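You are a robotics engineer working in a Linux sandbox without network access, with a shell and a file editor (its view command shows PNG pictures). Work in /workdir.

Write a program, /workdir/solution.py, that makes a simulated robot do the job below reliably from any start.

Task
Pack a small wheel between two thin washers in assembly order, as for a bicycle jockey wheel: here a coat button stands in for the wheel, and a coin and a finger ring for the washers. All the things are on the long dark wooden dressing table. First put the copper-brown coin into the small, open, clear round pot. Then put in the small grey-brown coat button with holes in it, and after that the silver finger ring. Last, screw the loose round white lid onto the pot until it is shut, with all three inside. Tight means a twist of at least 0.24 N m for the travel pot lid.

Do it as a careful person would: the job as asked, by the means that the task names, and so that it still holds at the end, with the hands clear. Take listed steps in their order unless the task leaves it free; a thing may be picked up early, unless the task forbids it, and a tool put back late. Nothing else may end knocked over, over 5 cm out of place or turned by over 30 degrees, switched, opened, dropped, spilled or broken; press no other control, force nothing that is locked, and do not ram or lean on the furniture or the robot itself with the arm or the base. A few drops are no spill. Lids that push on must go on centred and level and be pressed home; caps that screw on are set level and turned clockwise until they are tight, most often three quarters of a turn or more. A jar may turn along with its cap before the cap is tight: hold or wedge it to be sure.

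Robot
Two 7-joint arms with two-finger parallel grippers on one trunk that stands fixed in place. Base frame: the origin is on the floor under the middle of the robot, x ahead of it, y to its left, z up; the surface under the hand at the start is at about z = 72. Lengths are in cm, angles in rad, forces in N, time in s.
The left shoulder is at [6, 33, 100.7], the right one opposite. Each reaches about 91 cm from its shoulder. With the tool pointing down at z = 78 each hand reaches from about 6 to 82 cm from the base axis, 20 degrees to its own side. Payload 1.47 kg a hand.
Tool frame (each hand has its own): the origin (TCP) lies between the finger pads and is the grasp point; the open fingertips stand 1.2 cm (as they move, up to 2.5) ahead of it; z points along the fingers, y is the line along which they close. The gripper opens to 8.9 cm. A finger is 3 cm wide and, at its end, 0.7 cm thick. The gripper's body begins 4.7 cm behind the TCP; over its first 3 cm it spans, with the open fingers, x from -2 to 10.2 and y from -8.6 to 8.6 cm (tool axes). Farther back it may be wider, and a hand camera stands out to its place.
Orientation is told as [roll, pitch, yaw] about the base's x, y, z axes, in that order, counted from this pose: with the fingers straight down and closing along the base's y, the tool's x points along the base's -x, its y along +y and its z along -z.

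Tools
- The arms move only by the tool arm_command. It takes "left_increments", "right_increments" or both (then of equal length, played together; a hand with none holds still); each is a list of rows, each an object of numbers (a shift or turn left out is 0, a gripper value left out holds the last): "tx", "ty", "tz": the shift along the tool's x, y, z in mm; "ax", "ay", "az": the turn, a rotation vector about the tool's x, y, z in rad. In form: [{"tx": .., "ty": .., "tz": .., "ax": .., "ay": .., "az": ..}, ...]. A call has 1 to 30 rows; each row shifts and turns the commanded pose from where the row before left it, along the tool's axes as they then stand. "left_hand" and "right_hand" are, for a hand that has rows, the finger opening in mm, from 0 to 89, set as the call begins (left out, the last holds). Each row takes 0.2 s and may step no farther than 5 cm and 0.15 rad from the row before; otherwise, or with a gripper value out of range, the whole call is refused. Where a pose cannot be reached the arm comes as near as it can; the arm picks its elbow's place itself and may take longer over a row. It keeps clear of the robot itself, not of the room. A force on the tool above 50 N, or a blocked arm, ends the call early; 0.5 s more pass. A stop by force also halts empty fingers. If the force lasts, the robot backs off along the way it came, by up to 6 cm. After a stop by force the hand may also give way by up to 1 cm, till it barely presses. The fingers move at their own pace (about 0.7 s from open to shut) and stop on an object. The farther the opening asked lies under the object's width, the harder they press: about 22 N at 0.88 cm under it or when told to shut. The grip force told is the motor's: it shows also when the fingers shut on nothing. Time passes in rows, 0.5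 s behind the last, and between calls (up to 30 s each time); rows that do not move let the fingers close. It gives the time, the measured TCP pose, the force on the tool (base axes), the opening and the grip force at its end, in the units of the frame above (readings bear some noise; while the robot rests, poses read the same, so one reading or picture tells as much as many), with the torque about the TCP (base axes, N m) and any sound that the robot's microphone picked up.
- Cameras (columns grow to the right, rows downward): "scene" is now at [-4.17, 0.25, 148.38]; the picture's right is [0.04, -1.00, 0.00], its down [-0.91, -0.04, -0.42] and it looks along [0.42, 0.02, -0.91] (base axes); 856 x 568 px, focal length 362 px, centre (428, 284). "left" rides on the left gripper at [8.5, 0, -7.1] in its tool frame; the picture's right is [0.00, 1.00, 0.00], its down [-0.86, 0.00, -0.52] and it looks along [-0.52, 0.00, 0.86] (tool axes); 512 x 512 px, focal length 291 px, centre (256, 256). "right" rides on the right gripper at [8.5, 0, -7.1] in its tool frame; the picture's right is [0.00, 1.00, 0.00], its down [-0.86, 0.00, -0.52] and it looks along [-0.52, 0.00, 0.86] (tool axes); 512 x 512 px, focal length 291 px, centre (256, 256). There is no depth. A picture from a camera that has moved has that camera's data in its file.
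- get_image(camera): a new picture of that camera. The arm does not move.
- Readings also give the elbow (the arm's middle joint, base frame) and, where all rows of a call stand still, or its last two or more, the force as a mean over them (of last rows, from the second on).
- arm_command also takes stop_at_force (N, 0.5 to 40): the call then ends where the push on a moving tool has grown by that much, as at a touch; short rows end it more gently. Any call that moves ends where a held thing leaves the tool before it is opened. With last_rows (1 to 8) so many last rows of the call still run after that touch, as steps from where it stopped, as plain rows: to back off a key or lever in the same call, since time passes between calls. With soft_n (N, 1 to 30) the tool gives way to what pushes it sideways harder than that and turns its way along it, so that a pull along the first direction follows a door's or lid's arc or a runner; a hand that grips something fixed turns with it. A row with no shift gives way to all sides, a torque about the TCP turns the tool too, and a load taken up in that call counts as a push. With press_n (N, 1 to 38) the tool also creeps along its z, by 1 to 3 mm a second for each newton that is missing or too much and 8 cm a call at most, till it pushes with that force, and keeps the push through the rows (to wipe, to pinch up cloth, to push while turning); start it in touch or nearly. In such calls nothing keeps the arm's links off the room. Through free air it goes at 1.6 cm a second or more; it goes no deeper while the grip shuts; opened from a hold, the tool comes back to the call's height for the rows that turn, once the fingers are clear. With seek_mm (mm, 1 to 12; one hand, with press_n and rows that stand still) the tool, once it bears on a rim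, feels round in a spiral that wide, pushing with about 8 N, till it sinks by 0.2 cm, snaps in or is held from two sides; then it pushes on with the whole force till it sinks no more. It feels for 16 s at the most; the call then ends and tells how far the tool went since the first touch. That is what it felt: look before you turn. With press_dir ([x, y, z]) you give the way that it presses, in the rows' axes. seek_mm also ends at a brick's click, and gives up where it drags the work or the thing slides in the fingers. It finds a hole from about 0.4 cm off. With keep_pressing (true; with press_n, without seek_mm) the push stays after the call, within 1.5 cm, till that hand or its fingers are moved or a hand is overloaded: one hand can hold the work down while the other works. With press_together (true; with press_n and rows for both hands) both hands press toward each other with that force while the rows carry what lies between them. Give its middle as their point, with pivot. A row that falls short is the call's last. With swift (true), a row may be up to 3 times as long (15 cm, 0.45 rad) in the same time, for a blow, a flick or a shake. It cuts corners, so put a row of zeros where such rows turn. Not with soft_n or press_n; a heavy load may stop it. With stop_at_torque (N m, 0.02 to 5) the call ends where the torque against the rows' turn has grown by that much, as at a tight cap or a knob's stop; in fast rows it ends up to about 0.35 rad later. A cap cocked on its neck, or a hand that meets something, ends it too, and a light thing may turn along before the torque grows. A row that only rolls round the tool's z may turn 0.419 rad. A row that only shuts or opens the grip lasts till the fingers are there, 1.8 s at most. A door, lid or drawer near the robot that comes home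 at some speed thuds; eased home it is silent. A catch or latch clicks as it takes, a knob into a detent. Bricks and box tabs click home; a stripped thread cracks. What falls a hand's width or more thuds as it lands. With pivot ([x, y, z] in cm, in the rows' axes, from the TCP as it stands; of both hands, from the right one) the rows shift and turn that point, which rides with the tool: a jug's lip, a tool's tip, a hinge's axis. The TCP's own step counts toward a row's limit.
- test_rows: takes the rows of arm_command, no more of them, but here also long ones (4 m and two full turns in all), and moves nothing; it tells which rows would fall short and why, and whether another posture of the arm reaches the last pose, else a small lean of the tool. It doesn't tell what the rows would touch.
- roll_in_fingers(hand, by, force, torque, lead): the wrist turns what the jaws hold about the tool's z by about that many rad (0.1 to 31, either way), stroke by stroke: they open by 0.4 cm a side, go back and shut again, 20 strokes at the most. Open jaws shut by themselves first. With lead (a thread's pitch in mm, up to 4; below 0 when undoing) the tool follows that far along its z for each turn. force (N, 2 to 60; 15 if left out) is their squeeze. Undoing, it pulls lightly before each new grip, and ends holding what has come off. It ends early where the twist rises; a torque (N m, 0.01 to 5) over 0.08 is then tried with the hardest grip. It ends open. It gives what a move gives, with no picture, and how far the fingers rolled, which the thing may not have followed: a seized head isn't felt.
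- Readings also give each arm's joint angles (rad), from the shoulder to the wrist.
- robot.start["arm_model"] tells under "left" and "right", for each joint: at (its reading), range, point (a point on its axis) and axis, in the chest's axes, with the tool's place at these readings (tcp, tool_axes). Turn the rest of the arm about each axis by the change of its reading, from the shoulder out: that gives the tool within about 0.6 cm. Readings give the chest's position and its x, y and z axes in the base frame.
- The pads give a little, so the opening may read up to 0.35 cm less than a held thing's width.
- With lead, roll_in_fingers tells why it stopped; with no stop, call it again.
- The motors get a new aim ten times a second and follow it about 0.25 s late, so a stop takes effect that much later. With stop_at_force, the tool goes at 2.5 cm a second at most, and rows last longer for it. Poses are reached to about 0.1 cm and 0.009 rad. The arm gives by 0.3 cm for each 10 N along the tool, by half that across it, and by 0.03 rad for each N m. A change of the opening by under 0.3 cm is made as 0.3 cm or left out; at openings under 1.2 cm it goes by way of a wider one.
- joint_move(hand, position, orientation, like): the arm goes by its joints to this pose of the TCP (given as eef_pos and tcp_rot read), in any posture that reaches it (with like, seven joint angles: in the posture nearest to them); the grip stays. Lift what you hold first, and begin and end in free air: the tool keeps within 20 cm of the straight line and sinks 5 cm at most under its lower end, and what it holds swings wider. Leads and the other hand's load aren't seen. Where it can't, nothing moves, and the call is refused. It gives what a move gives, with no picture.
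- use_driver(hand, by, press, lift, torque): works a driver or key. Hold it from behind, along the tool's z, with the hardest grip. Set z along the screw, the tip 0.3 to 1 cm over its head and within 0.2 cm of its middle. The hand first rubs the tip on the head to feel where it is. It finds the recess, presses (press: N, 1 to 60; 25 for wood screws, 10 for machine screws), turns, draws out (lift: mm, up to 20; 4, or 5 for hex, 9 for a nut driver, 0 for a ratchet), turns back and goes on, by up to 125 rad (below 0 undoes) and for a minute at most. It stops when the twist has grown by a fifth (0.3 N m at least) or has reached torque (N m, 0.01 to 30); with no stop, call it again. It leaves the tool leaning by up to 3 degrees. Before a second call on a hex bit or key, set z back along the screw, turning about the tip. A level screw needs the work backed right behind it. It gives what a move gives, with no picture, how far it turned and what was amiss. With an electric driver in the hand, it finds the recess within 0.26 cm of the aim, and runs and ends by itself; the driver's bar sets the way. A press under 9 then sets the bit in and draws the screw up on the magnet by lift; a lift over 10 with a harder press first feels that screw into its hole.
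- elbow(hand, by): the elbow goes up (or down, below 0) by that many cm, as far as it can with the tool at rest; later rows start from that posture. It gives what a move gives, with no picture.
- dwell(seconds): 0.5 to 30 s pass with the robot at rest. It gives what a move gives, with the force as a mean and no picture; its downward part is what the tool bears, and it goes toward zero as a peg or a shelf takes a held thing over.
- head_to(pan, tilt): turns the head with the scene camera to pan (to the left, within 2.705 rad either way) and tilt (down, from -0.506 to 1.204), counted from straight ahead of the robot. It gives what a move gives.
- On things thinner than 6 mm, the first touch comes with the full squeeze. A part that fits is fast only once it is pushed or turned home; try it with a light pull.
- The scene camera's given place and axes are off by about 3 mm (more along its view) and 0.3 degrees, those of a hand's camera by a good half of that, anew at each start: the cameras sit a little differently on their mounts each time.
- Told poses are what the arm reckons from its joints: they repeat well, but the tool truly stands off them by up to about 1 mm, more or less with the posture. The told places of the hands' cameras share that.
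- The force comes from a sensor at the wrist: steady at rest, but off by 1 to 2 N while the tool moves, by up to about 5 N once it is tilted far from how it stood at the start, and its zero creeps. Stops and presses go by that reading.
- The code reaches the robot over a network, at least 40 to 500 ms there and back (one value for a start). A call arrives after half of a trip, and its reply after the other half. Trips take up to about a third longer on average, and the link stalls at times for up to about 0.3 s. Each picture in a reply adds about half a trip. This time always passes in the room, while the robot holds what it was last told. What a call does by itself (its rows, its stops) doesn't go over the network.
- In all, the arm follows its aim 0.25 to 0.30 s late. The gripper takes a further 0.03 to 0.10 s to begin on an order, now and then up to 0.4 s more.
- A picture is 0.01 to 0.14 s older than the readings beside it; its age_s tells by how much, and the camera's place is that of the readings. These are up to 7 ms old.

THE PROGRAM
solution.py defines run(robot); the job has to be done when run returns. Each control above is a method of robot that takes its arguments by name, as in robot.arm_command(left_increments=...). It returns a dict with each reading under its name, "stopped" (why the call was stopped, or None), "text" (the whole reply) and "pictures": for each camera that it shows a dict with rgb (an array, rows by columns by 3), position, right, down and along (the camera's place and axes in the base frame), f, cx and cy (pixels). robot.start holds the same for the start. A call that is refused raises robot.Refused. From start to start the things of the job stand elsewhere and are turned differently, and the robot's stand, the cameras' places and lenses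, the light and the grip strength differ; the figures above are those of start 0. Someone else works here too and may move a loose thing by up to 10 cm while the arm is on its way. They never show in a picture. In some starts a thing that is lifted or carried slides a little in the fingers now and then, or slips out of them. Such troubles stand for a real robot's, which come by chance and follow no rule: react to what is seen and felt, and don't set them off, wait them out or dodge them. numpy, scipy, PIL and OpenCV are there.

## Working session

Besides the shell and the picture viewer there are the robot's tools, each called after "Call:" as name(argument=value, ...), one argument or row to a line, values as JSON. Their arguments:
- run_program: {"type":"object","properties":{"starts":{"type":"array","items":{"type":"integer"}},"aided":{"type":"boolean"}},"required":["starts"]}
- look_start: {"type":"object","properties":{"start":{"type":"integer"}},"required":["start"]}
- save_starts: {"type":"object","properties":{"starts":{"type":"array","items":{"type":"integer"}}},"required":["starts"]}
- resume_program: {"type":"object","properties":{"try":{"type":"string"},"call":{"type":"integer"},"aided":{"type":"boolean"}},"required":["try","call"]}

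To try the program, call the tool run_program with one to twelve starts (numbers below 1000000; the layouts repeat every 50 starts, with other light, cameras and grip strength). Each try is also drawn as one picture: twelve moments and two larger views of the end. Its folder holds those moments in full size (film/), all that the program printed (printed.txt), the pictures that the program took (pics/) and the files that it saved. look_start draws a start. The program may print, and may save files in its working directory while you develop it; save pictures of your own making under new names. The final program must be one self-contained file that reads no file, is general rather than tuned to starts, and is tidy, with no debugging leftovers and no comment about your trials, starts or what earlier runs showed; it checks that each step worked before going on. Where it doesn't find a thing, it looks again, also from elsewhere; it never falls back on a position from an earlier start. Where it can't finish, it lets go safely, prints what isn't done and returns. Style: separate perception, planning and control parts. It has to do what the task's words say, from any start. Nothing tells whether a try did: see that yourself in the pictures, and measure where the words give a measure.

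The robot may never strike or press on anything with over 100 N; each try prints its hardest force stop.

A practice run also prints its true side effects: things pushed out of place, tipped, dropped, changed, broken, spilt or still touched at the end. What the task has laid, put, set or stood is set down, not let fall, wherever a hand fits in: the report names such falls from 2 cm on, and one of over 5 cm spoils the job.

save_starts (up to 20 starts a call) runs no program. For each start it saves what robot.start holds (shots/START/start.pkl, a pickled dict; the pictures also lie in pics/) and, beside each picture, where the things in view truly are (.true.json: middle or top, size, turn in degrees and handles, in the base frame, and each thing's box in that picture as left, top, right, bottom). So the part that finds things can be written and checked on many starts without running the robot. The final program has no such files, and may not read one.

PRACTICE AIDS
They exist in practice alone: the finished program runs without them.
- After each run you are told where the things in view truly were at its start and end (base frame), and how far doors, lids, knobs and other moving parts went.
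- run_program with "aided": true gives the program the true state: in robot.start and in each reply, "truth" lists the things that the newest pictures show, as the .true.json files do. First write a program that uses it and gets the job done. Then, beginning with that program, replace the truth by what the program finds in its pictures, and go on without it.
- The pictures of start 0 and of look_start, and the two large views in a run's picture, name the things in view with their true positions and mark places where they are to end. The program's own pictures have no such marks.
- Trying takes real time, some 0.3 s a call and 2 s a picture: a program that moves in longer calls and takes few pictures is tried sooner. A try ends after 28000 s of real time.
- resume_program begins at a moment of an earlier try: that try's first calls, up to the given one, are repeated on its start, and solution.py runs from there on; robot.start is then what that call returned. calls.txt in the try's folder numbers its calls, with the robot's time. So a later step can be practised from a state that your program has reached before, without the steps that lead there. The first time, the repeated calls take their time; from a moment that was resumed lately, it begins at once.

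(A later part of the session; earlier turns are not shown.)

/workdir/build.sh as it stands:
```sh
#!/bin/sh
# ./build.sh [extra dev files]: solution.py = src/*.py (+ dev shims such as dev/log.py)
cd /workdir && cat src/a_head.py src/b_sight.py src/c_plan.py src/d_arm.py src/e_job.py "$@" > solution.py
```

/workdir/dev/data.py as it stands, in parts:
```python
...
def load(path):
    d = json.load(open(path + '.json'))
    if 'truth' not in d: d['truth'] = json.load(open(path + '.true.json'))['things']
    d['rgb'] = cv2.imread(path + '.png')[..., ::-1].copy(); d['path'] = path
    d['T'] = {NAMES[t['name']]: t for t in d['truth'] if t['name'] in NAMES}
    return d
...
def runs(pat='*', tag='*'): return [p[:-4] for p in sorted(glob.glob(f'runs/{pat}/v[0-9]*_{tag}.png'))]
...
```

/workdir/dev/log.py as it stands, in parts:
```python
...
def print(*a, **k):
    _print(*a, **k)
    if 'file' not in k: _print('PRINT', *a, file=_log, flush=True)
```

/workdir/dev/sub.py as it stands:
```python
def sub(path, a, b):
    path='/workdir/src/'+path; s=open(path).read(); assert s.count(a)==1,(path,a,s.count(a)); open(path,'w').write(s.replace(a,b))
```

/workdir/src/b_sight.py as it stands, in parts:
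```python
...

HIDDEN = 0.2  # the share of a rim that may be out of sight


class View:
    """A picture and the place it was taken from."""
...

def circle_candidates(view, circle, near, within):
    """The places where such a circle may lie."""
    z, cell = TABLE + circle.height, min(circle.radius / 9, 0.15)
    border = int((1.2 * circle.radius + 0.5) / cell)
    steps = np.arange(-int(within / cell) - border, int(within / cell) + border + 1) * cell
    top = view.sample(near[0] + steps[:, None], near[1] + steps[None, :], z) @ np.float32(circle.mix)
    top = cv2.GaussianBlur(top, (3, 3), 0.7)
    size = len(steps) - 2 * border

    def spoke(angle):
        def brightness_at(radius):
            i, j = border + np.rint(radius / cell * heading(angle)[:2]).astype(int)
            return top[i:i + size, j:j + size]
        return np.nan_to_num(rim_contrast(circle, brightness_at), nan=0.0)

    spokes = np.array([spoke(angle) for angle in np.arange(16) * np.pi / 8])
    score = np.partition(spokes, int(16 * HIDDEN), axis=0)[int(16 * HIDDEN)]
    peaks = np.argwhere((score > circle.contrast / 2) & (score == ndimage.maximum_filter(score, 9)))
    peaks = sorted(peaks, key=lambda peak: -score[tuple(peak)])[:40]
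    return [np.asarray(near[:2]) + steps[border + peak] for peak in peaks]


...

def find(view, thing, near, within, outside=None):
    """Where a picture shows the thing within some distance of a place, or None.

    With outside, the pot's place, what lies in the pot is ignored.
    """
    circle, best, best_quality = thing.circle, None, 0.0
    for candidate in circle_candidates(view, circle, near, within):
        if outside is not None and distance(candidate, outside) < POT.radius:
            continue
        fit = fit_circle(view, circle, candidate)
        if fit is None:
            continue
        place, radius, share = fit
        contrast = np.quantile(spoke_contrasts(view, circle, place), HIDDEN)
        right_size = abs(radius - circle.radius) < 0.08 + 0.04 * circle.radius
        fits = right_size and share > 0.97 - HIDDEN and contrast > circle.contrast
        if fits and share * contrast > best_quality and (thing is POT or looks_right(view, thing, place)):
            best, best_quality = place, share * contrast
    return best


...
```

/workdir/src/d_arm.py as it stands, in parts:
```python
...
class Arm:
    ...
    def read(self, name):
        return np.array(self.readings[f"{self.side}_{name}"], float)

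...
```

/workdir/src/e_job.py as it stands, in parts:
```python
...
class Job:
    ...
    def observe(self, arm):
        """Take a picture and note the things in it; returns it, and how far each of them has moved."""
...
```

Call:
run_program(
  starts=[68,70,72,73,77,79,80,81,82,83],
  aided=true,
)

```text
start 68: the program crashed; ended at 12 s after 5 calls; force stops 0; side effects: none; picture: runs/027_start68/film.png
truly, at the start (base frame, cm): coin middle [52.0, 18.0, 72.1], turned -90.0 degrees; travel pot middle [47.3, 1.3, 75.1], turned -176.0 degrees; coat button middle [48.9, -6.1, 72.2], turned -104.0 degrees; finger ring middle [51.0, -18.3, 72.1], turned 139.0 degrees; travel pot lid middle [60.0, -8.0, 72.7], turned -90.0 degrees; toner cap middle [73.8, -21.6, 84.4], turned -40.0 degrees; coral lip tint cap middle [75.0, -13.7, 80.4], turned -78.0 degrees; toner bottle middle [73.8, -21.6, 79.0], turned -40.0 degrees; sun cream tube middle [76.2, -18.1, 77.9], turned 105.0 degrees; coral lip tint middle [75.0, -13.7, 75.8], turned -78.0 degrees; eye cream jar lid middle [75.6, -26.3, 76.2], turned -90.0 degrees; violet perfume cap middle [79.0, -21.3, 78.8], turned -40.0 degrees; serum cap middle [80.7, -14.3, 81.0], turned -160.0 degrees; eye cream jar middle [75.6, -26.3, 74.5], turned -90.0 degrees; sun cream tube cap middle [76.2, -18.1, 73.3], turned 105.0 degrees; baby oil cap middle [82.4, -26.7, 83.7], turned -82.0 degrees
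truly, at the end (base frame, cm): coin middle [52.0, 18.0, 72.1], turned -90.0 degrees; travel pot middle [47.3, 1.3, 75.1], turned -176.0 degrees; coat button middle [48.9, -6.1, 72.2], turned -104.0 degrees; finger ring middle [51.0, -18.3, 72.1], turned 139.0 degrees; travel pot lid middle [60.0, -8.0, 72.7], turned -90.0 degrees; toner cap middle [73.8, -21.6, 84.4], turned -40.0 degrees; coral lip tint cap middle [75.0, -13.7, 80.4], turned -78.0 degrees; toner bottle middle [73.8, -21.6, 79.0], turned -40.0 degrees; coral lip tint middle [75.0, -13.7, 75.8], turned -78.0 degrees; sun cream tube middle [76.2, -18.1, 77.9], turned 105.0 degrees; serum cap middle [80.7, -14.3, 81.0], turned -160.0 degrees; powder brush middle [72.3, 3.3, 73.2], turned -32.0 degrees; sun cream tube cap middle [76.2, -18.1, 73.3], turned 105.0 degrees; violet perfume cap middle [79.0, -21.3, 78.8], turned -40.0 degrees; eye cream jar lid middle [75.6, -26.3, 76.2], turned -90.0 degrees; eye cream jar middle [75.6, -26.3, 74.5], turned -90.0 degrees
truly, parts that move: television power button slides from 0 (shut) to 2 (open) mm: -0 at the start, -0 to -0 on the way, -0 at the end; powder compact lid turns from 0 (shut) to 110 (open) degrees: -0 at the start, -0 to -0 on the way, -0 at the end
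Traceback (most recent call last):
  File "solution.py", line 1114, in run
    Job(robot).run()
    ~~~~~~~~~~~~~~^^
  File "solution.py", line 682, in run
    self.attempt("look over the table", self.take_stock)
    ~~~~~~~~~~~~^^^^^^^^^^^^^^^^^^^^^^^^^^^^^^^^^^^^^^^^
  File "solution.py", line 694, in attempt
    step()
    ~~~~^^
  File "solution.py", line 779, in take_stock
    self.survey(lambda: len(self.places) == len(self.loose))
    ~~~~~~~~~~~^^^^^^^^^^^^^^^^^^^^^^^^^^^^^^^^^^^^^^^^^^^^^
  File "solution.py", line 774, in survey
    self.observe(arm)
    ~~~~~~~~~~~~^^^^^
  File "solution.py", line 758, in observe
    place = self.sight(view, thing)
  File "solution.py", line 1148, in _sight2
    p = _sight(self, view, thing)
  File "solution.py", line 747, in sight
    place = find(view, look, *region, outside=None if thing is POT else self.places.get(POT))
TypeError: find() got multiple values for argument 'outside'

start 70: the program crashed; ended at 11 s after 5 calls; force stops 0; side effects: none; picture: runs/027_start70/film.png
truly, at the start (base frame, cm): coin middle [52.0, 13.0, 72.1], turned -90.0 degrees; travel pot middle [52.1, 20.6, 75.1], turned -107.0 degrees; coat button middle [48.7, -11.7, 72.2], turned 104.0 degrees; finger ring middle [50.2, -22.0, 72.1], turned -73.0 degrees; travel pot lid middle [60.0, -13.0, 72.7], turned -90.0 degrees; toner cap middle [73.8, -26.6, 84.4], turned -40.0 degrees; coral lip tint cap middle [75.0, -18.7, 80.4], turned -78.0 degrees; toner bottle middle [73.8, -26.6, 79.0], turned -40.0 degrees; powder brush middle [72.3, -1.7, 73.2], turned -32.0 degrees; coral lip tint middle [75.0, -18.7, 75.8], turned -78.0 degrees; sun cream tube middle [76.2, -23.1, 77.9], turned 105.0 degrees; serum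 cap middle [80.7, -19.3, 81.0], turned -160.0 degrees; violet perfume cap middle [79.0, -26.3, 78.8], turned -40.0 degrees; sun cream tube cap middle [76.2, -23.1, 73.3], turned 105.0 degrees; eye cream jar lid middle [75.6, -31.3, 76.2], turned -90.0 degrees
truly, at the end (base frame, cm): coin middle [52.0, 13.0, 72.1], turned -90.0 degrees; travel pot middle [52.1, 20.6, 75.1], turned -107.0 degrees; coat button middle [48.7, -11.7, 72.2], turned 104.0 degrees; travel pot lid middle [60.0, -13.0, 72.7], turned -90.0 degrees; coral lip tint cap middle [75.0, -18.7, 80.4], turned -78.0 degrees; powder brush middle [72.3, -1.7, 73.2], turned -32.0 degrees; coral lip tint middle [75.0, -18.7, 75.8], turned -78.0 degrees; toner bottle middle [73.8, -26.6, 79.0], turned -40.0 degrees; sun cream tube middle [76.2, -23.1, 77.9], turned 105.0 degrees; serum cap middle [80.7, -19.3, 81.0], turned -160.0 degrees; sun cream tube cap middle [76.2, -23.1, 73.3], turned 105.0 degrees; serum bottle middle [80.7, -19.3, 77.2], turned -160.0 degrees; hair brush middle [78.5, -2.0, 73.2], turned -86.0 degrees; eye cream jar lid middle [75.6, -31.3, 76.2], turned -90.0 degrees; violet perfume middle [79.0, -26.3, 75.9], turned -40.0 degrees; eye cream jar middle [75.6, -31.3, 74.5], turned -90.0 degrees
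truly, parts that move: powder compact lid turns from 0 (shut) to 110 (open) degrees: -0 at the start, -0 to -0 on the way, -0 at the end; television power button slides from 0 (shut) to 2 (open) mm: -0 at the start, -0 to -0 on the way, -0 at the end
Traceback (most recent call last):
  File "solution.py", line 1114, in run
    Job(robot).run()
    ~~~~~~~~~~~~~~^^
  File "solution.py", line 682, in run
    self.attempt("look over the table", self.take_stock)
    ~~~~~~~~~~~~^^^^^^^^^^^^^^^^^^^^^^^^^^^^^^^^^^^^^^^^
  File "solution.py", line 694, in attempt
    step()
    ~~~~^^
  File "solution.py", line 779, in take_stock
    self.survey(lambda: len(self.places) == len(self.loose))
    ~~~~~~~~~~~^^^^^^^^^^^^^^^^^^^^^^^^^^^^^^^^^^^^^^^^^^^^^
  File "solution.py", line 774, in survey
    self.observe(arm)
    ~~~~~~~~~~~~^^^^^
  File "solution.py", line 758, in observe
    place = self.sight(view, thing)
  File "solution.py", line 1148, in _sight2
    p = _sight(self, view, thing)
  File "solution.py", line 747, in sight
    place = find(view, look, *region, outside=None if thing is POT else self.places.get(POT))
TypeError: find() got multiple values for argument 'outside'

start 72: the program crashed; ended at 10 s after 5 calls; force stops 0; side effects: none; picture: runs/027_start72/film.png
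truly, at the start (base frame, cm): coin middle [52.0, 13.0, 72.1], turned -90.0 degrees; travel pot middle [62.6, 14.8, 75.1], turned 70.0 degrees; coat button middle [50.0, -10.0, 72.2], turned -90.0 degrees; finger ring middle [53.6, -21.0, 72.1], turned 89.0 degrees; travel pot lid middle [60.0, -13.0, 72.7], turned -90.0 degrees; toner cap middle [73.8, -26.6, 84.4], turned -40.0 degrees; coral lip tint cap middle [75.0, -18.7, 80.4], turned -78.0 degrees; toner bottle middle [73.8, -26.6, 79.0], turned -40.0 degrees
truly, at the end (base frame, cm): coin middle [52.0, 13.0, 72.1], turned -90.0 degrees; travel pot middle [62.6, 14.8, 75.1], turned 70.0 degrees; coat button middle [50.0, -10.0, 72.2], turned -90.0 degrees; travel pot lid middle [60.0, -13.0, 72.7], turned -90.0 degrees; coral lip tint cap middle [75.0, -18.7, 80.4], turned -78.0 degrees; powder brush middle [72.3, -1.7, 73.2], turned -32.0 degrees; coral lip tint middle [75.0, -18.7, 75.8], turned -78.0 degrees; toner bottle middle [73.8, -26.6, 79.0], turned -40.0 degrees; sun cream tube middle [76.2, -23.1, 77.9], turned 105.0 degrees; serum cap middle [80.7, -19.3, 81.0], turned -160.0 degrees; sun cream tube cap middle [76.2, -23.1, 73.3], turned 105.0 degrees; serum bottle middle [80.7, -19.3, 77.2], turned -160.0 degrees; hair brush middle [78.5, -2.0, 73.2], turned -86.0 degrees; violet perfume middle [79.0, -26.3, 75.9], turned -40.0 degrees; eye cream jar middle [75.6, -31.3, 74.5], turned -90.0 degrees; baby oil cap middle [82.4, -31.7, 83.7], turned -82.0 degrees
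truly, parts that move: powder compact lid turns from 0 (shut) to 110 (open) degrees: -0 at the start, -0 to -0 on the way, -0 at the end; television power button slides from 0 (shut) to 2 (open) mm: -0 at the start, -0 to -0 on the way, -0 at the end
Traceback (most recent call last):
  File "solution.py", line 1114, in run
    Job(robot).run()
    ~~~~~~~~~~~~~~^^
  File "solution.py", line 682, in run
    self.attempt("look over the table", self.take_stock)
    ~~~~~~~~~~~~^^^^^^^^^^^^^^^^^^^^^^^^^^^^^^^^^^^^^^^^
  File "solution.py", line 694, in attempt
    step()
    ~~~~^^
  File "solution.py", line 779, in take_stock
    self.survey(lambda: len(self.places) == len(self.loose))
    ~~~~~~~~~~~^^^^^^^^^^^^^^^^^^^^^^^^^^^^^^^^^^^^^^^^^^^^^
  File "solution.py", line 774, in survey
    self.observe(arm)
    ~~~~~~~~~~~~^^^^^
  File "solution.py", line 758, in observe
    place = self.sight(view, thing)
  File "solution.py", line 1148, in _sight2
    p = _sight(self, view, thing)
  File "solution.py", line 747, in sight
    place = find(view, look, *region, outside=None if thing is POT else self.places.get(POT))
TypeError: find() got multiple values for argument 'outside'

start 73: the program crashed; ended at 12 s after 5 calls; force stops 0; side effects: none; picture: runs/027_start73/film.png
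truly, at the start (base frame, cm): coin middle [48.8, 12.7, 72.1], turned 92.0 degrees; travel pot middle [57.3, 9.7, 75.1], turned 49.0 degrees; coat button middle [48.2, -9.2, 72.2], turned 45.0 degrees; finger ring middle [49.2, -20.1, 72.1], turned -180.0 degrees; travel pot lid middle [55.0, -13.0, 72.7], turned -90.0 degrees; toner cap middle [68.8, -26.6, 84.4], turned -40.0 degrees; coral lip tint cap middle [70.0, -18.7, 80.4], turned -78.0 degrees; toner bottle middle [68.8, -26.6, 79.0], turned -40.0 degrees; sun cream tube middle [71.2, -23.1, 77.9], turned 105.0 degrees; coral lip tint middle [70.0, -18.7, 75.8], turned -78.0 degrees; serum cap middle [75.7, -19.3, 81.0], turned -160.0 degrees; powder brush middle [67.3, -1.7, 73.2], turned -32.0 degrees; violet perfume cap middle [74.0, -26.3, 78.8], turned -40.0 degrees; eye cream jar lid middle [70.6, -31.3, 76.2], turned -90.0 degrees; sun cream tube cap middle [71.2, -23.1, 73.3], turned 105.0 degrees; serum bottle middle [75.7, -19.3, 77.2], turned -160.0 degrees
truly, at the end (base frame, cm): coin middle [48.8, 12.7, 72.1], turned 92.0 degrees; travel pot middle [57.3, 9.7, 75.1], turned 49.0 degrees; coat button middle [48.2, -9.2, 72.2], turned 45.0 degrees; finger ring middle [49.2, -20.1, 72.1], turned -180.0 degrees; travel pot lid middle [55.0, -13.0, 72.7], turned -90.0 degrees; coral lip tint cap middle [70.0, -18.7, 80.4], turned -78.0 degrees; coral lip tint middle [70.0, -18.7, 75.8], turned -78.0 degrees; powder brush middle [67.3, -1.7, 73.2], turned -32.0 degrees; toner bottle middle [68.8, -26.6, 79.0], turned -40.0 degrees; sun cream tube middle [71.2, -23.1, 77.9], turned 105.0 degrees; serum cap middle [75.7, -19.3, 81.0], turned -160.0 degrees; sun cream tube cap middle [71.2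, -23.1, 73.3], turned 105.0 degrees; violet perfume cap middle [74.0, -26.3, 78.8], turned -40.0 degrees; serum bottle middle [75.7, -19.3, 77.2], turned -160.0 degrees; hair brush middle [73.5, -2.0, 73.2], turned -86.0 degrees; eye cream jar lid middle [70.6, -31.3, 76.2], turned -90.0 degrees
truly, parts that move: channel down button slides from 0 (shut) to 2 (open) mm: -0 at the start, -0 to -0 on the way, -0 at the end; channel up button slides from 0 (shut) to 2 (open) mm: -0 at the start, -0 to -0 on the way, -0 at the end; powder compact lid turns from 0 (shut) to 110 (open) degrees: -0 at the start, -0 to -0 on the way, -0 at the end
Traceback (most recent call last):
  File "solution.py", line 1114, in run
    Job(robot).run()
    ~~~~~~~~~~~~~~^^
  File "solution.py", line 682, in run
    self.attempt("look over the table", self.take_stock)
    ~~~~~~~~~~~~^^^^^^^^^^^^^^^^^^^^^^^^^^^^^^^^^^^^^^^^
  File "solution.py", line 694, in attempt
    step()
    ~~~~^^
  File "solution.py", line 779, in take_stock
    self.survey(lambda: len(self.places) == len(self.loose))
    ~~~~~~~~~~~^^^^^^^^^^^^^^^^^^^^^^^^^^^^^^^^^^^^^^^^^^^^^
  File "solution.py", line 774, in survey
    self.observe(arm)
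    ~~~~~~~~~~~~^^^^^
  File "solution.py", line 758, in observe
    place = self.sight(view, thing)
  File "solution.py", line 1148, in _sight2
    p = _sight(self, view, thing)
  File "solution.py", line 747, in sight
    place = find(view, look, *region, outside=None if thing is POT else self.places.get(POT))
TypeError: find() got multiple values for argument 'outside'

start 77: the program crashed; ended at 10 s after 5 calls; force stops 0; side effects: none; picture: runs/027_start77/film.png
truly, at the start (base frame, cm): coin middle [47.0, 18.0, 72.1], turned -90.0 degrees; travel pot middle [52.6, 24.8, 75.1], turned -162.0 degrees; coat button middle [47.1, -5.4, 72.2], turned -18.0 degrees; finger ring middle [47.0, -17.0, 72.1], turned -90.0 degrees; travel pot lid middle [55.0, -8.0, 72.7], turned -90.0 degrees; toner cap middle [68.8, -21.6, 84.4], turned -40.0 degrees; coral lip tint cap middle [70.0, -13.7, 80.4], turned -78.0 degrees; toner bottle middle [68.8, -21.6, 79.0], turned -40.0 degrees; sun cream tube middle [71.2, -18.1, 77.9], turned 105.0 degrees; coral lip tint middle [70.0, -13.7, 75.8], turned -78.0 degrees; serum cap middle [75.7, -14.3, 81.0], turned -160.0 degrees; powder brush middle [67.3, 3.3, 73.2], turned -32.0 degrees; violet perfume cap middle [74.0, -21.3, 78.8], turned -40.0 degrees; eye cream jar lid middle [70.6, -26.3, 76.2], turned -90.0 degrees; sun cream tube cap middle [71.2, -18.1, 73.3], turned 105.0 degrees; serum bottle middle [75.7, -14.3, 77.2], turned -160.0 degrees
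truly, at the end (base frame, cm): coin middle [47.0, 18.0, 72.1], turned -90.0 degrees; travel pot middle [52.6, 24.8, 75.1], turned -162.0 degrees; coat button middle [47.1, -5.4, 72.2], turned -18.0 degrees; finger ring middle [47.0, -17.0, 72.1], turned -90.0 degrees; travel pot lid middle [55.0, -8.0, 72.7], turned -90.0 degrees; toner cap middle [68.8, -21.6, 84.4], turned -40.0 degrees; coral lip tint cap middle [70.0, -13.7, 80.4], turned -78.0 degrees; toner bottle middle [68.8, -21.6, 79.0], turned -40.0 degrees; coral lip tint middle [70.0, -13.7, 75.8], turned -78.0 degrees; sun cream tube middle [71.2, -18.1, 77.9], turned 105.0 degrees; serum cap middle [75.7, -14.3, 81.0], turned -160.0 degrees; violet perfume cap middle [74.0, -21.3, 78.8], turned -40.0 degrees; sun cream tube cap middle [71.2, -18.1, 73.3], turned 105.0 degrees; eye cream jar lid middle [70.6, -26.3, 76.2], turned -90.0 degrees; powder brush middle [67.3, 3.3, 73.2], turned -32.0 degrees; serum bottle middle [75.7, -14.3, 77.2], turned -160.0 degrees
truly, parts that move: channel down button slides from 0 (shut) to 2 (open) mm: -0 at the start, -0 to -0 on the way, -0 at the end; channel up button slides from 0 (shut) to 2 (open) mm: -0 at the start, -0 to -0 on the way, -0 at the end; television power button slides from 0 (shut) to 2 (open) mm: -0 at the start, -0 to -0 on the way, -0 at the end; powder compact lid turns from 0 (shut) to 110 (open) degrees: -0 at the start, -0 to -0 on the way, -0 at the end
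Traceback (most recent call last):
  File "solution.py", line 1114, in run
    Job(robot).run()
    ~~~~~~~~~~~~~~^^
  File "solution.py", line 682, in run
    self.attempt("look over the table", self.take_stock)
    ~~~~~~~~~~~~^^^^^^^^^^^^^^^^^^^^^^^^^^^^^^^^^^^^^^^^
  File "solution.py", line 694, in attempt
    step()
    ~~~~^^
  File "solution.py", line 779, in take_stock
    self.survey(lambda: len(self.places) == len(self.loose))
    ~~~~~~~~~~~^^^^^^^^^^^^^^^^^^^^^^^^^^^^^^^^^^^^^^^^^^^^^
  File "solution.py", line 774, in survey
    self.observe(arm)
    ~~~~~~~~~~~~^^^^^
  File "solution.py", line 758, in observe
    place = self.sight(view, thing)
  File "solution.py", line 1148, in _sight2
    p = _sight(self, view, thing)
  File "solution.py", line 747, in sight
    place = find(view, look, *region, outside=None if thing is POT else self.places.get(POT))
TypeError: find() got multiple values for argument 'outside'

start 79: the program crashed; ended at 12 s after 5 calls; force stops 0; side effects: none; picture: runs/027_start79/film.png
truly, at the start (base frame, cm): coin middle [57.0, 18.0, 72.1], turned -90.0 degrees; travel pot middle [57.1, -11.7, 75.1], turned 48.0 degrees; coat button middle [53.8, -3.3, 72.2], turned 99.0 degrees; finger ring middle [57.7, -18.2, 72.1], turned -172.0 degrees; travel pot lid middle [65.0, -8.0, 72.7], turned -90.0 degrees; toner cap middle [78.8, -21.6, 84.4], turned -40.0 degrees
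truly, at the end (base frame, cm): coin middle [57.0, 18.0, 72.1], turned -90.0 degrees; travel pot middle [57.1, -11.7, 75.1], turned 48.0 degrees; coat button middle [53.8, -3.3, 72.2], turned 99.0 degrees; finger ring middle [57.7, -18.2, 72.1], turned -172.0 degrees; travel pot lid middle [65.0, -8.0, 72.7], turned -90.0 degrees; toner cap middle [78.8, -21.6, 84.4], turned -40.0 degrees; coral lip tint cap middle [80.0, -13.7, 80.4], turned -78.0 degrees; toner bottle middle [78.8, -21.6, 79.0], turned -40.0 degrees; coral lip tint middle [80.0, -13.7, 75.8], turned -78.0 degrees; sun cream tube middle [81.2, -18.1, 77.9], turned 105.0 degrees; powder brush middle [77.3, 3.3, 73.2], turned -32.0 degrees; sun cream tube cap middle [81.2, -18.1, 73.3], turned 105.0 degrees; eye cream jar lid middle [80.6, -26.3, 76.2], turned -90.0 degrees; serum cap middle [85.7, -14.3, 81.0], turned -160.0 degrees; eye cream jar middle [80.6, -26.3, 74.5], turned -90.0 degrees; violet perfume middle [84.0, -21.3, 75.9], turned -40.0 degrees
truly, parts that move: television power button slides from 0 (shut) to 2 (open) mm: -0 at the start, -0 to -0 on the way, -0 at the end; powder compact lid turns from 0 (shut) to 110 (open) degrees: -0 at the start, -0 to -0 on the way, -0 at the end
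Traceback (most recent call last):
  File "solution.py", line 1114, in run
    Job(robot).run()
    ~~~~~~~~~~~~~~^^
  File "solution.py", line 682, in run
    self.attempt("look over the table", self.take_stock)
    ~~~~~~~~~~~~^^^^^^^^^^^^^^^^^^^^^^^^^^^^^^^^^^^^^^^^
  File "solution.py", line 694, in attempt
    step()
    ~~~~^^
  File "solution.py", line 779, in take_stock
    self.survey(lambda: len(self.places) == len(self.loose))
    ~~~~~~~~~~~^^^^^^^^^^^^^^^^^^^^^^^^^^^^^^^^^^^^^^^^^^^^^
  File "solution.py", line 774, in survey
    self.observe(arm)
    ~~~~~~~~~~~~^^^^^
  File "solution.py", line 758, in observe
    place = self.sight(view, thing)
  File "solution.py", line 1148, in _sight2
    p = _sight(self, view, thing)
  File "solution.py", line 747, in sight
    place = find(view, look, *region, outside=None if thing is POT else self.places.get(POT))
TypeError: find() got multiple values for argument 'outside'

start 80: the program crashed; ended at 12 s after 5 calls; force stops 0; side effects: none; picture: runs/027_start80/film.png
truly, at the start (base frame, cm): coin middle [52.0, 23.0, 72.1], turned -90.0 degrees; travel pot middle [62.6, 16.8, 75.1], turned 135.0 degrees; coat button middle [50.4, 1.1, 72.2], turned 103.0 degrees; finger ring middle [51.0, -11.9, 72.1], turned 90.0 degrees; toner cap middle [73.8, -16.6, 84.4], turned -40.0 degrees; travel pot lid middle [60.0, -3.0, 72.7], turned -90.0 degrees; coral lip tint cap middle [75.0, -8.7, 80.4], turned -78.0 degrees; toner bottle middle [73.8, -16.6, 79.0], turned -40.0 degrees; sun cream tube middle [76.2, -13.1, 77.9], turned 105.0 degrees; eye cream jar lid middle [75.6, -21.3, 76.2], turned -90.0 degrees; coral lip tint middle [75.0, -8.7, 75.8], turned -78.0 degrees; serum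 cap middle [80.7, -9.3, 81.0], turned -160.0 degrees; baby oil cap middle [82.4, -21.7, 83.7], turned -82.0 degrees; eye cream jar middle [75.6, -21.3, 74.5], turned -90.0 degrees; sun cream tube cap middle [76.2, -13.1, 73.3], turned 105.0 degrees
truly, at the end (base frame, cm): coin middle [52.0, 23.0, 72.1], turned -90.0 degrees; travel pot middle [62.6, 16.8, 75.1], turned 135.0 degrees; coat button middle [50.4, 1.1, 72.2], turned 103.0 degrees; finger ring middle [51.0, -11.9, 72.1], turned 90.0 degrees; travel pot lid middle [60.0, -3.0, 72.7], turned -90.0 degrees; toner cap middle [73.8, -16.6, 84.4], turned -40.0 degrees; coral lip tint cap middle [75.0, -8.7, 80.4], turned -78.0 degrees; toner bottle middle [73.8, -16.6, 79.0], turned -40.0 degrees; sun cream tube middle [76.2, -13.1, 77.9], turned 105.0 degrees; coral lip tint middle [75.0, -8.7, 75.8], turned -78.0 degrees; eye cream jar lid middle [75.6, -21.3, 76.2], turned -90.0 degrees; violet perfume cap middle [79.0, -16.3, 78.8], turned -40.0 degrees; sun cream tube cap middle [76.2, -13.1, 73.3], turned 105.0 degrees; eye cream jar middle [75.6, -21.3, 74.5], turned -90.0 degrees; serum cap middle [80.7, -9.3, 81.0], turned -160.0 degrees; violet perfume middle [79.0, -16.3, 75.9], turned -40.0 degrees
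truly, parts that move: television power button slides from 0 (shut) to 2 (open) mm: -0 at the start, -0 to -0 on the way, -0 at the end; powder compact lid turns from 0 (shut) to 110 (open) degrees: -0 at the start, -0 to -0 on the way, -0 at the end
Traceback (most recent call last):
  File "solution.py", line 1114, in run
    Job(robot).run()
    ~~~~~~~~~~~~~~^^
  File "solution.py", line 682, in run
    self.attempt("look over the table", self.take_stock)
    ~~~~~~~~~~~~^^^^^^^^^^^^^^^^^^^^^^^^^^^^^^^^^^^^^^^^
  File "solution.py", line 694, in attempt
    step()
    ~~~~^^
  File "solution.py", line 779, in take_stock
    self.survey(lambda: len(self.places) == len(self.loose))
    ~~~~~~~~~~~^^^^^^^^^^^^^^^^^^^^^^^^^^^^^^^^^^^^^^^^^^^^^
  File "solution.py", line 774, in survey
    self.observe(arm)
    ~~~~~~~~~~~~^^^^^
  File "solution.py", line 758, in observe
    place = self.sight(view, thing)
  File "solution.py", line 1148, in _sight2
    p = _sight(self, view, thing)
  File "solution.py", line 747, in sight
    place = find(view, look, *region, outside=None if thing is POT else self.places.get(POT))
TypeError: find() got multiple values for argument 'outside'

start 81: the program crashed; ended at 11 s after 5 calls; force stops 0; side effects: none; picture: runs/027_start81/film.png
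truly, at the start (base frame, cm): coin middle [53.6, 14.6, 72.1], turned 22.0 degrees; travel pot middle [57.2, 21.0, 75.1], turned -157.0 degrees; coat button middle [50.4, -8.3, 72.2], turned -122.0 degrees; finger ring middle [53.8, -20.4, 72.1], turned 134.0 degrees; travel pot lid middle [60.0, -13.0, 72.7], turned -90.0 degrees; toner cap middle [73.8, -26.6, 84.4], turned -40.0 degrees; coral lip tint cap middle [75.0, -18.7, 80.4], turned -78.0 degrees; toner bottle middle [73.8, -26.6, 79.0], turned -40.0 degrees; powder brush middle [72.3, -1.7, 73.2], turned -32.0 degrees; coral lip tint middle [75.0, -18.7, 75.8], turned -78.0 degrees; sun cream tube middle [76.2, -23.1, 77.9], turned 105.0 degrees; serum cap middle [80.7, -19.3, 81.0], turned -160.0 degrees
truly, at the end (base frame, cm): coin middle [53.6, 14.6, 72.1], turned 22.0 degrees; travel pot middle [57.2, 21.0, 75.1], turned -157.0 degrees; coat button middle [50.4, -8.3, 72.2], turned -122.0 degrees; travel pot lid middle [60.0, -13.0, 72.7], turned -90.0 degrees; coral lip tint cap middle [75.0, -18.7, 80.4], turned -78.0 degrees; powder brush middle [72.3, -1.7, 73.2], turned -32.0 degrees; coral lip tint middle [75.0, -18.7, 75.8], turned -78.0 degrees; toner bottle middle [73.8, -26.6, 79.0], turned -40.0 degrees; sun cream tube middle [76.2, -23.1, 77.9], turned 105.0 degrees; serum cap middle [80.7, -19.3, 81.0], turned -160.0 degrees; sun cream tube cap middle [76.2, -23.1, 73.3], turned 105.0 degrees; serum bottle middle [80.7, -19.3, 77.2], turned -160.0 degrees; hair brush middle [78.5, -2.0, 73.2], turned -86.0 degrees; eye cream jar lid middle [75.6, -31.3, 76.2], turned -90.0 degrees; violet perfume middle [79.0, -26.3, 75.9], turned -40.0 degrees; eye cream jar middle [75.6,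 -31.3, 74.5], turned -90.0 degrees
truly, parts that move: channel down button slides from 0 (shut) to 2 (open) mm: -0 at the start, -0 to -0 on the way, -0 at the end; channel up button slides from 0 (shut) to 2 (open) mm: -0 at the start, -0 to -0 on the way, -0 at the end; standby button slides from 0 (shut) to 2 (open) mm: -0 at the start, -0 to -0 on the way, -0 at the end; powder compact lid turns from 0 (shut) to 110 (open) degrees: -0 at the start, -0 to -0 on the way, -0 at the end; television power button slides from 0 (shut) to 2 (open) mm: -0 at the start, -0 to -0 on the way, -0 at the end
Traceback (most recent call last):
  File "solution.py", line 1114, in run
    Job(robot).run()
    ~~~~~~~~~~~~~~^^
  File "solution.py", line 682, in run
    self.attempt("look over the table", self.take_stock)
    ~~~~~~~~~~~~^^^^^^^^^^^^^^^^^^^^^^^^^^^^^^^^^^^^^^^^
  File "solution.py", line 694, in attempt
    step()
    ~~~~^^
  File "solution.py", line 779, in take_stock
    self.survey(lambda: len(self.places) == len(self.loose))
    ~~~~~~~~~~~^^^^^^^^^^^^^^^^^^^^^^^^^^^^^^^^^^^^^^^^^^^^^
  File "solution.py", line 774, in survey
    self.observe(arm)
    ~~~~~~~~~~~~^^^^^
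  File "solution.py", line 758, in observe
    place = self.sight(view, thing)
  File "solution.py", line 1148, in _sight2
    p = _sight(self, view, thing)
  File "solution.py", line 747, in sight
    place = find(view, look, *region, outside=None if thing is POT else self.places.get(POT))
TypeError: find() got multiple values for argument 'outside'

start 82: the program crashed; ended at 10 s after 5 calls; force stops 0; side effects: none; picture: runs/027_start82/film.png
truly, at the start (base frame, cm): coin middle [57.0, 21.1, 72.1], turned 72.0 degrees; travel pot middle [65.7, 23.2, 75.1], turned 115.0 degrees; coat button middle [55.0, 0.0, 72.2], turned -90.0 degrees; finger ring middle [57.0, -13.8, 72.1], turned -164.0 degrees; travel pot lid middle [65.0, -3.0, 72.7], turned -90.0 degrees; toner cap middle [78.8, -16.6, 84.4], turned -40.0 degrees; coral lip tint cap middle [80.0, -8.7, 80.4], turned -78.0 degrees; toner bottle middle [78.8, -16.6, 79.0], turned -40.0 degrees; sun cream tube middle [81.2, -13.1, 77.9], turned 105.0 degrees; coral lip tint middle [80.0, -8.7, 75.8], turned -78.0 degrees; eye cream jar lid middle [80.6, -21.3, 76.2], turned -90.0 degrees
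truly, at the end (base frame, cm): coin middle [57.0, 21.1, 72.1], turned 72.0 degrees; travel pot middle [65.7, 23.2, 75.1], turned 115.0 degrees; coat button middle [55.0, 0.0, 72.2], turned -90.0 degrees; finger ring middle [57.0, -13.8, 72.1], turned -164.0 degrees; travel pot lid middle [65.0, -3.0, 72.7], turned -90.0 degrees; toner cap middle [78.8, -16.6, 84.4], turned -40.0 degrees; toner bottle middle [78.8, -16.6, 79.0], turned -40.0 degrees; coral lip tint cap middle [80.0, -8.7, 80.4], turned -78.0 degrees; sun cream tube middle [81.2, -13.1, 77.9], turned 105.0 degrees; coral lip tint middle [80.0, -8.7, 75.8], turned -78.0 degrees; eye cream jar lid middle [80.6, -21.3, 76.2], turned -90.0 degrees; sun cream tube cap middle [81.2, -13.1, 73.3], turned 105.0 degrees; eye cream jar middle [80.6, -21.3, 74.5], turned -90.0 degrees; serum cap middle [85.7, -9.3, 81.0], turned -160.0 degrees; violet perfume middle [84.0, -16.3, 75.9], turned -40.0 degrees; powder brush middle [77.3, 8.3, 73.2], turned -32.0 degrees
truly, parts that move: television power button slides from 0 (shut) to 2 (open) mm: -0 at the start, -0 to -0 on the way, -0 at the end
Traceback (most recent call last):
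  File "solution.py", line 1114, in run
    Job(robot).run()
    ~~~~~~~~~~~~~~^^
  File "solution.py", line 682, in run
    self.attempt("look over the table", self.take_stock)
    ~~~~~~~~~~~~^^^^^^^^^^^^^^^^^^^^^^^^^^^^^^^^^^^^^^^^
  File "solution.py", line 694, in attempt
    step()
    ~~~~^^
  File "solution.py", line 779, in take_stock
    self.survey(lambda: len(self.places) == len(self.loose))
    ~~~~~~~~~~~^^^^^^^^^^^^^^^^^^^^^^^^^^^^^^^^^^^^^^^^^^^^^
  File "solution.py", line 774, in survey
    self.observe(arm)
    ~~~~~~~~~~~~^^^^^
  File "solution.py", line 758, in observe
    place = self.sight(view, thing)
  File "solution.py", line 1148, in _sight2
    p = _sight(self, view, thing)
  File "solution.py", line 747, in sight
    place = find(view, look, *region, outside=None if thing is POT else self.places.get(POT))
TypeError: find() got multiple values for argument 'outside'

start 83: the program crashed; ended at 10 s after 5 calls; force stops 0; side effects: none; picture: runs/027_start83/film.png
truly, at the start (base frame, cm): coin middle [52.0, 13.0, 72.1], turned -90.0 degrees; travel pot middle [65.6, 15.0, 75.1], turned -85.0 degrees; coat button middle [54.8, -8.5, 72.2], turned 177.0 degrees; finger ring middle [52.7, -20.5, 72.1], turned 125.0 degrees; travel pot lid middle [60.0, -13.0, 72.7], turned -90.0 degrees
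truly, at the end (base frame, cm): coin middle [52.0, 13.0, 72.1], turned -90.0 degrees; travel pot middle [65.6, 15.0, 75.1], turned -85.0 degrees; coat button middle [54.8, -8.5, 72.2], turned 177.0 degrees; finger ring middle [52.7, -20.5, 72.1], turned 125.0 degrees; travel pot lid middle [60.0, -13.0, 72.7], turned -90.0 degrees; coral lip tint cap middle [75.0, -18.7, 80.4], turned -78.0 degrees; toner cap middle [73.8, -26.6, 84.4], turned -40.0 degrees; powder brush middle [72.3, -1.7, 73.2], turned -32.0 degrees; coral lip tint middle [75.0, -18.7, 75.8], turned -78.0 degrees; toner bottle middle [73.8, -26.6, 79.0], turned -40.0 degrees; sun cream tube middle [76.2, -23.1, 77.9], turned 105.0 degrees; serum cap middle [80.7, -19.3, 81.0], turned -160.0 degrees; sun cream tube cap middle [76.2, -23.1, 73.3], turned 105.0 degrees; serum bottle middle [80.7, -19.3, 77.2], turned -160.0 degrees; hair brush middle [78.5, -2.0, 73.2], turned -86.0 degrees; eye cream jar lid middle [75.6, -31.3, 76.2], turned -90.0 degrees
truly, parts that move: standby button slides from 0 (shut) to 2 (open) mm: -0 at the start, -0 to -0 on the way, -0 at the end; powder compact lid turns from 0 (shut) to 110 (open) degrees: -0 at the start, -0 to -0 on the way, -0 at the end; television power button slides from 0 (shut) to 2 (open) mm: -0 at the start, -0 to -0 on the way, -0 at the end
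Traceback (most recent call last):
  File "solution.py", line 1114, in run
    Job(robot).run()
    ~~~~~~~~~~~~~~^^
  File "solution.py", line 682, in run
    self.attempt("look over the table", self.take_stock)
    ~~~~~~~~~~~~^^^^^^^^^^^^^^^^^^^^^^^^^^^^^^^^^^^^^^^^
  File "solution.py", line 694, in attempt
    step()
    ~~~~^^
  File "solution.py", line 779, in take_stock
    self.survey(lambda: len(self.places) == len(self.loose))
    ~~~~~~~~~~~^^^^^^^^^^^^^^^^^^^^^^^^^^^^^^^^^^^^^^^^^^^^^
  File "solution.py", line 774, in survey
    self.observe(arm)
    ~~~~~~~~~~~~^^^^^
  File "solution.py", line 758, in observe
    place = self.sight(view, thing)
  File "solution.py", line 1148, in _sight2
    p = _sight(self, view, thing)
  File "solution.py", line 747, in sight
    place = find(view, look, *region, outside=None if thing is POT else self.places.get(POT))
TypeError: find() got multiple values for argument 'outside'
```

```bash
cd /workdir && python3 - <<'EOF'
import sys; sys.path.insert(0,'dev')
from sub import sub
sub('b_sight.py','''HIDDEN = 0.2  # the share of a rim that may be out of sight


''','')
sub('b_sight.py','''def circle_candidates(view, circle, near, within):
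    """The places where such a circle may lie."""''','''def circle_candidates(view, circle, near, within, hidden):
    """The places where such a circle may lie; a share of it may be hidden."""''')
sub('b_sight.py','np.partition(spokes, int(16 * HIDDEN), axis=0)[int(16 * HIDDEN)]','np.partition(spokes, int(16 * hidden), axis=0)[int(16 * hidden)]')
sub('b_sight.py','def find(view, thing, near, within, outside=None):','def find(view, thing, near, within, hidden, outside):')
sub('b_sight.py',"    With outside, the pot's place, what lies in the pot is ignored.","    A share of its rim may be hidden. With outside, the pot's place, what lies in the pot is ignored.")
sub('b_sight.py','circle_candidates(view, circle, near, within):\n        if','circle_candidates(view, circle, near, within, hidden):\n        if')
sub('b_sight.py','place), HIDDEN)','place), hidden)')
sub('b_sight.py','0.97 - HIDDEN','0.97 - hidden')
EOF
cat > dev/smoke.py <<'EOF'
# offline smoke test of the perception path through Job.sight, and a check for unknown / unused names
import sys, ast, builtins; sys.path.insert(0,'dev')
from data import *
src=''.join(open(f'src/{f}.py').read() for f in ('a_head','b_sight','c_plan','d_arm','e_job')); G={}; exec(src,G)
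job=G['Job'].__new__(G['Job']); job.places={}; job.first_places={}; job.loose=[G['POT'],G['LID'],*G['CONTENTS']]
for p in runs('026_start54')[:9]:
    d=load(p); v=G['View'](d)
    class A: look=staticmethod(lambda: v)
    job.observe(A)
print({k.name:v.round(1).tolist() for k,v in job.places.items()}, G['shows_pot_rim'](v,job.places[G['POT']]))
t=ast.parse(src); loads={n.id for n in ast.walk(t) if isinstance(n,ast.Name) and isinstance(n.ctx,ast.Load)}
attrs={n.attr for n in ast.walk(t) if isinstance(n,ast.Attribute) and isinstance(n.ctx,ast.Load)}
stores={n.id for n in ast.walk(t) if isinstance(n,ast.Name) and isinstance(n.ctx,ast.Store)}|{n.arg for n in ast.walk(t) if isinstance(n,ast.arg)}|{n.name for n in ast.walk(t) if isinstance(n,(ast.FunctionDef,ast.ClassDef,ast.ExceptHandler)) and n.name}
print('unknown',loads-stores-set(G)-set(dir(builtins))); print('unused',(stores|set(G))-loads-attrs); print('long',[i+1 for i,l in enumerate(src.split('\n')) if len(l)>120])
EOF
python3 dev/smoke.py; ./build.sh dev/log.py
```

```text
{'pot': [59.6, 10.2], 'lid': [60.1, -3.2], 'button': [53.9, -0.9], 'ring': [50.2, -11.3], 'coin': [55.1, 13.3]} True
unknown set()
unused {'__init__', '_', '__doc__', '__builtins__'}
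long []
```

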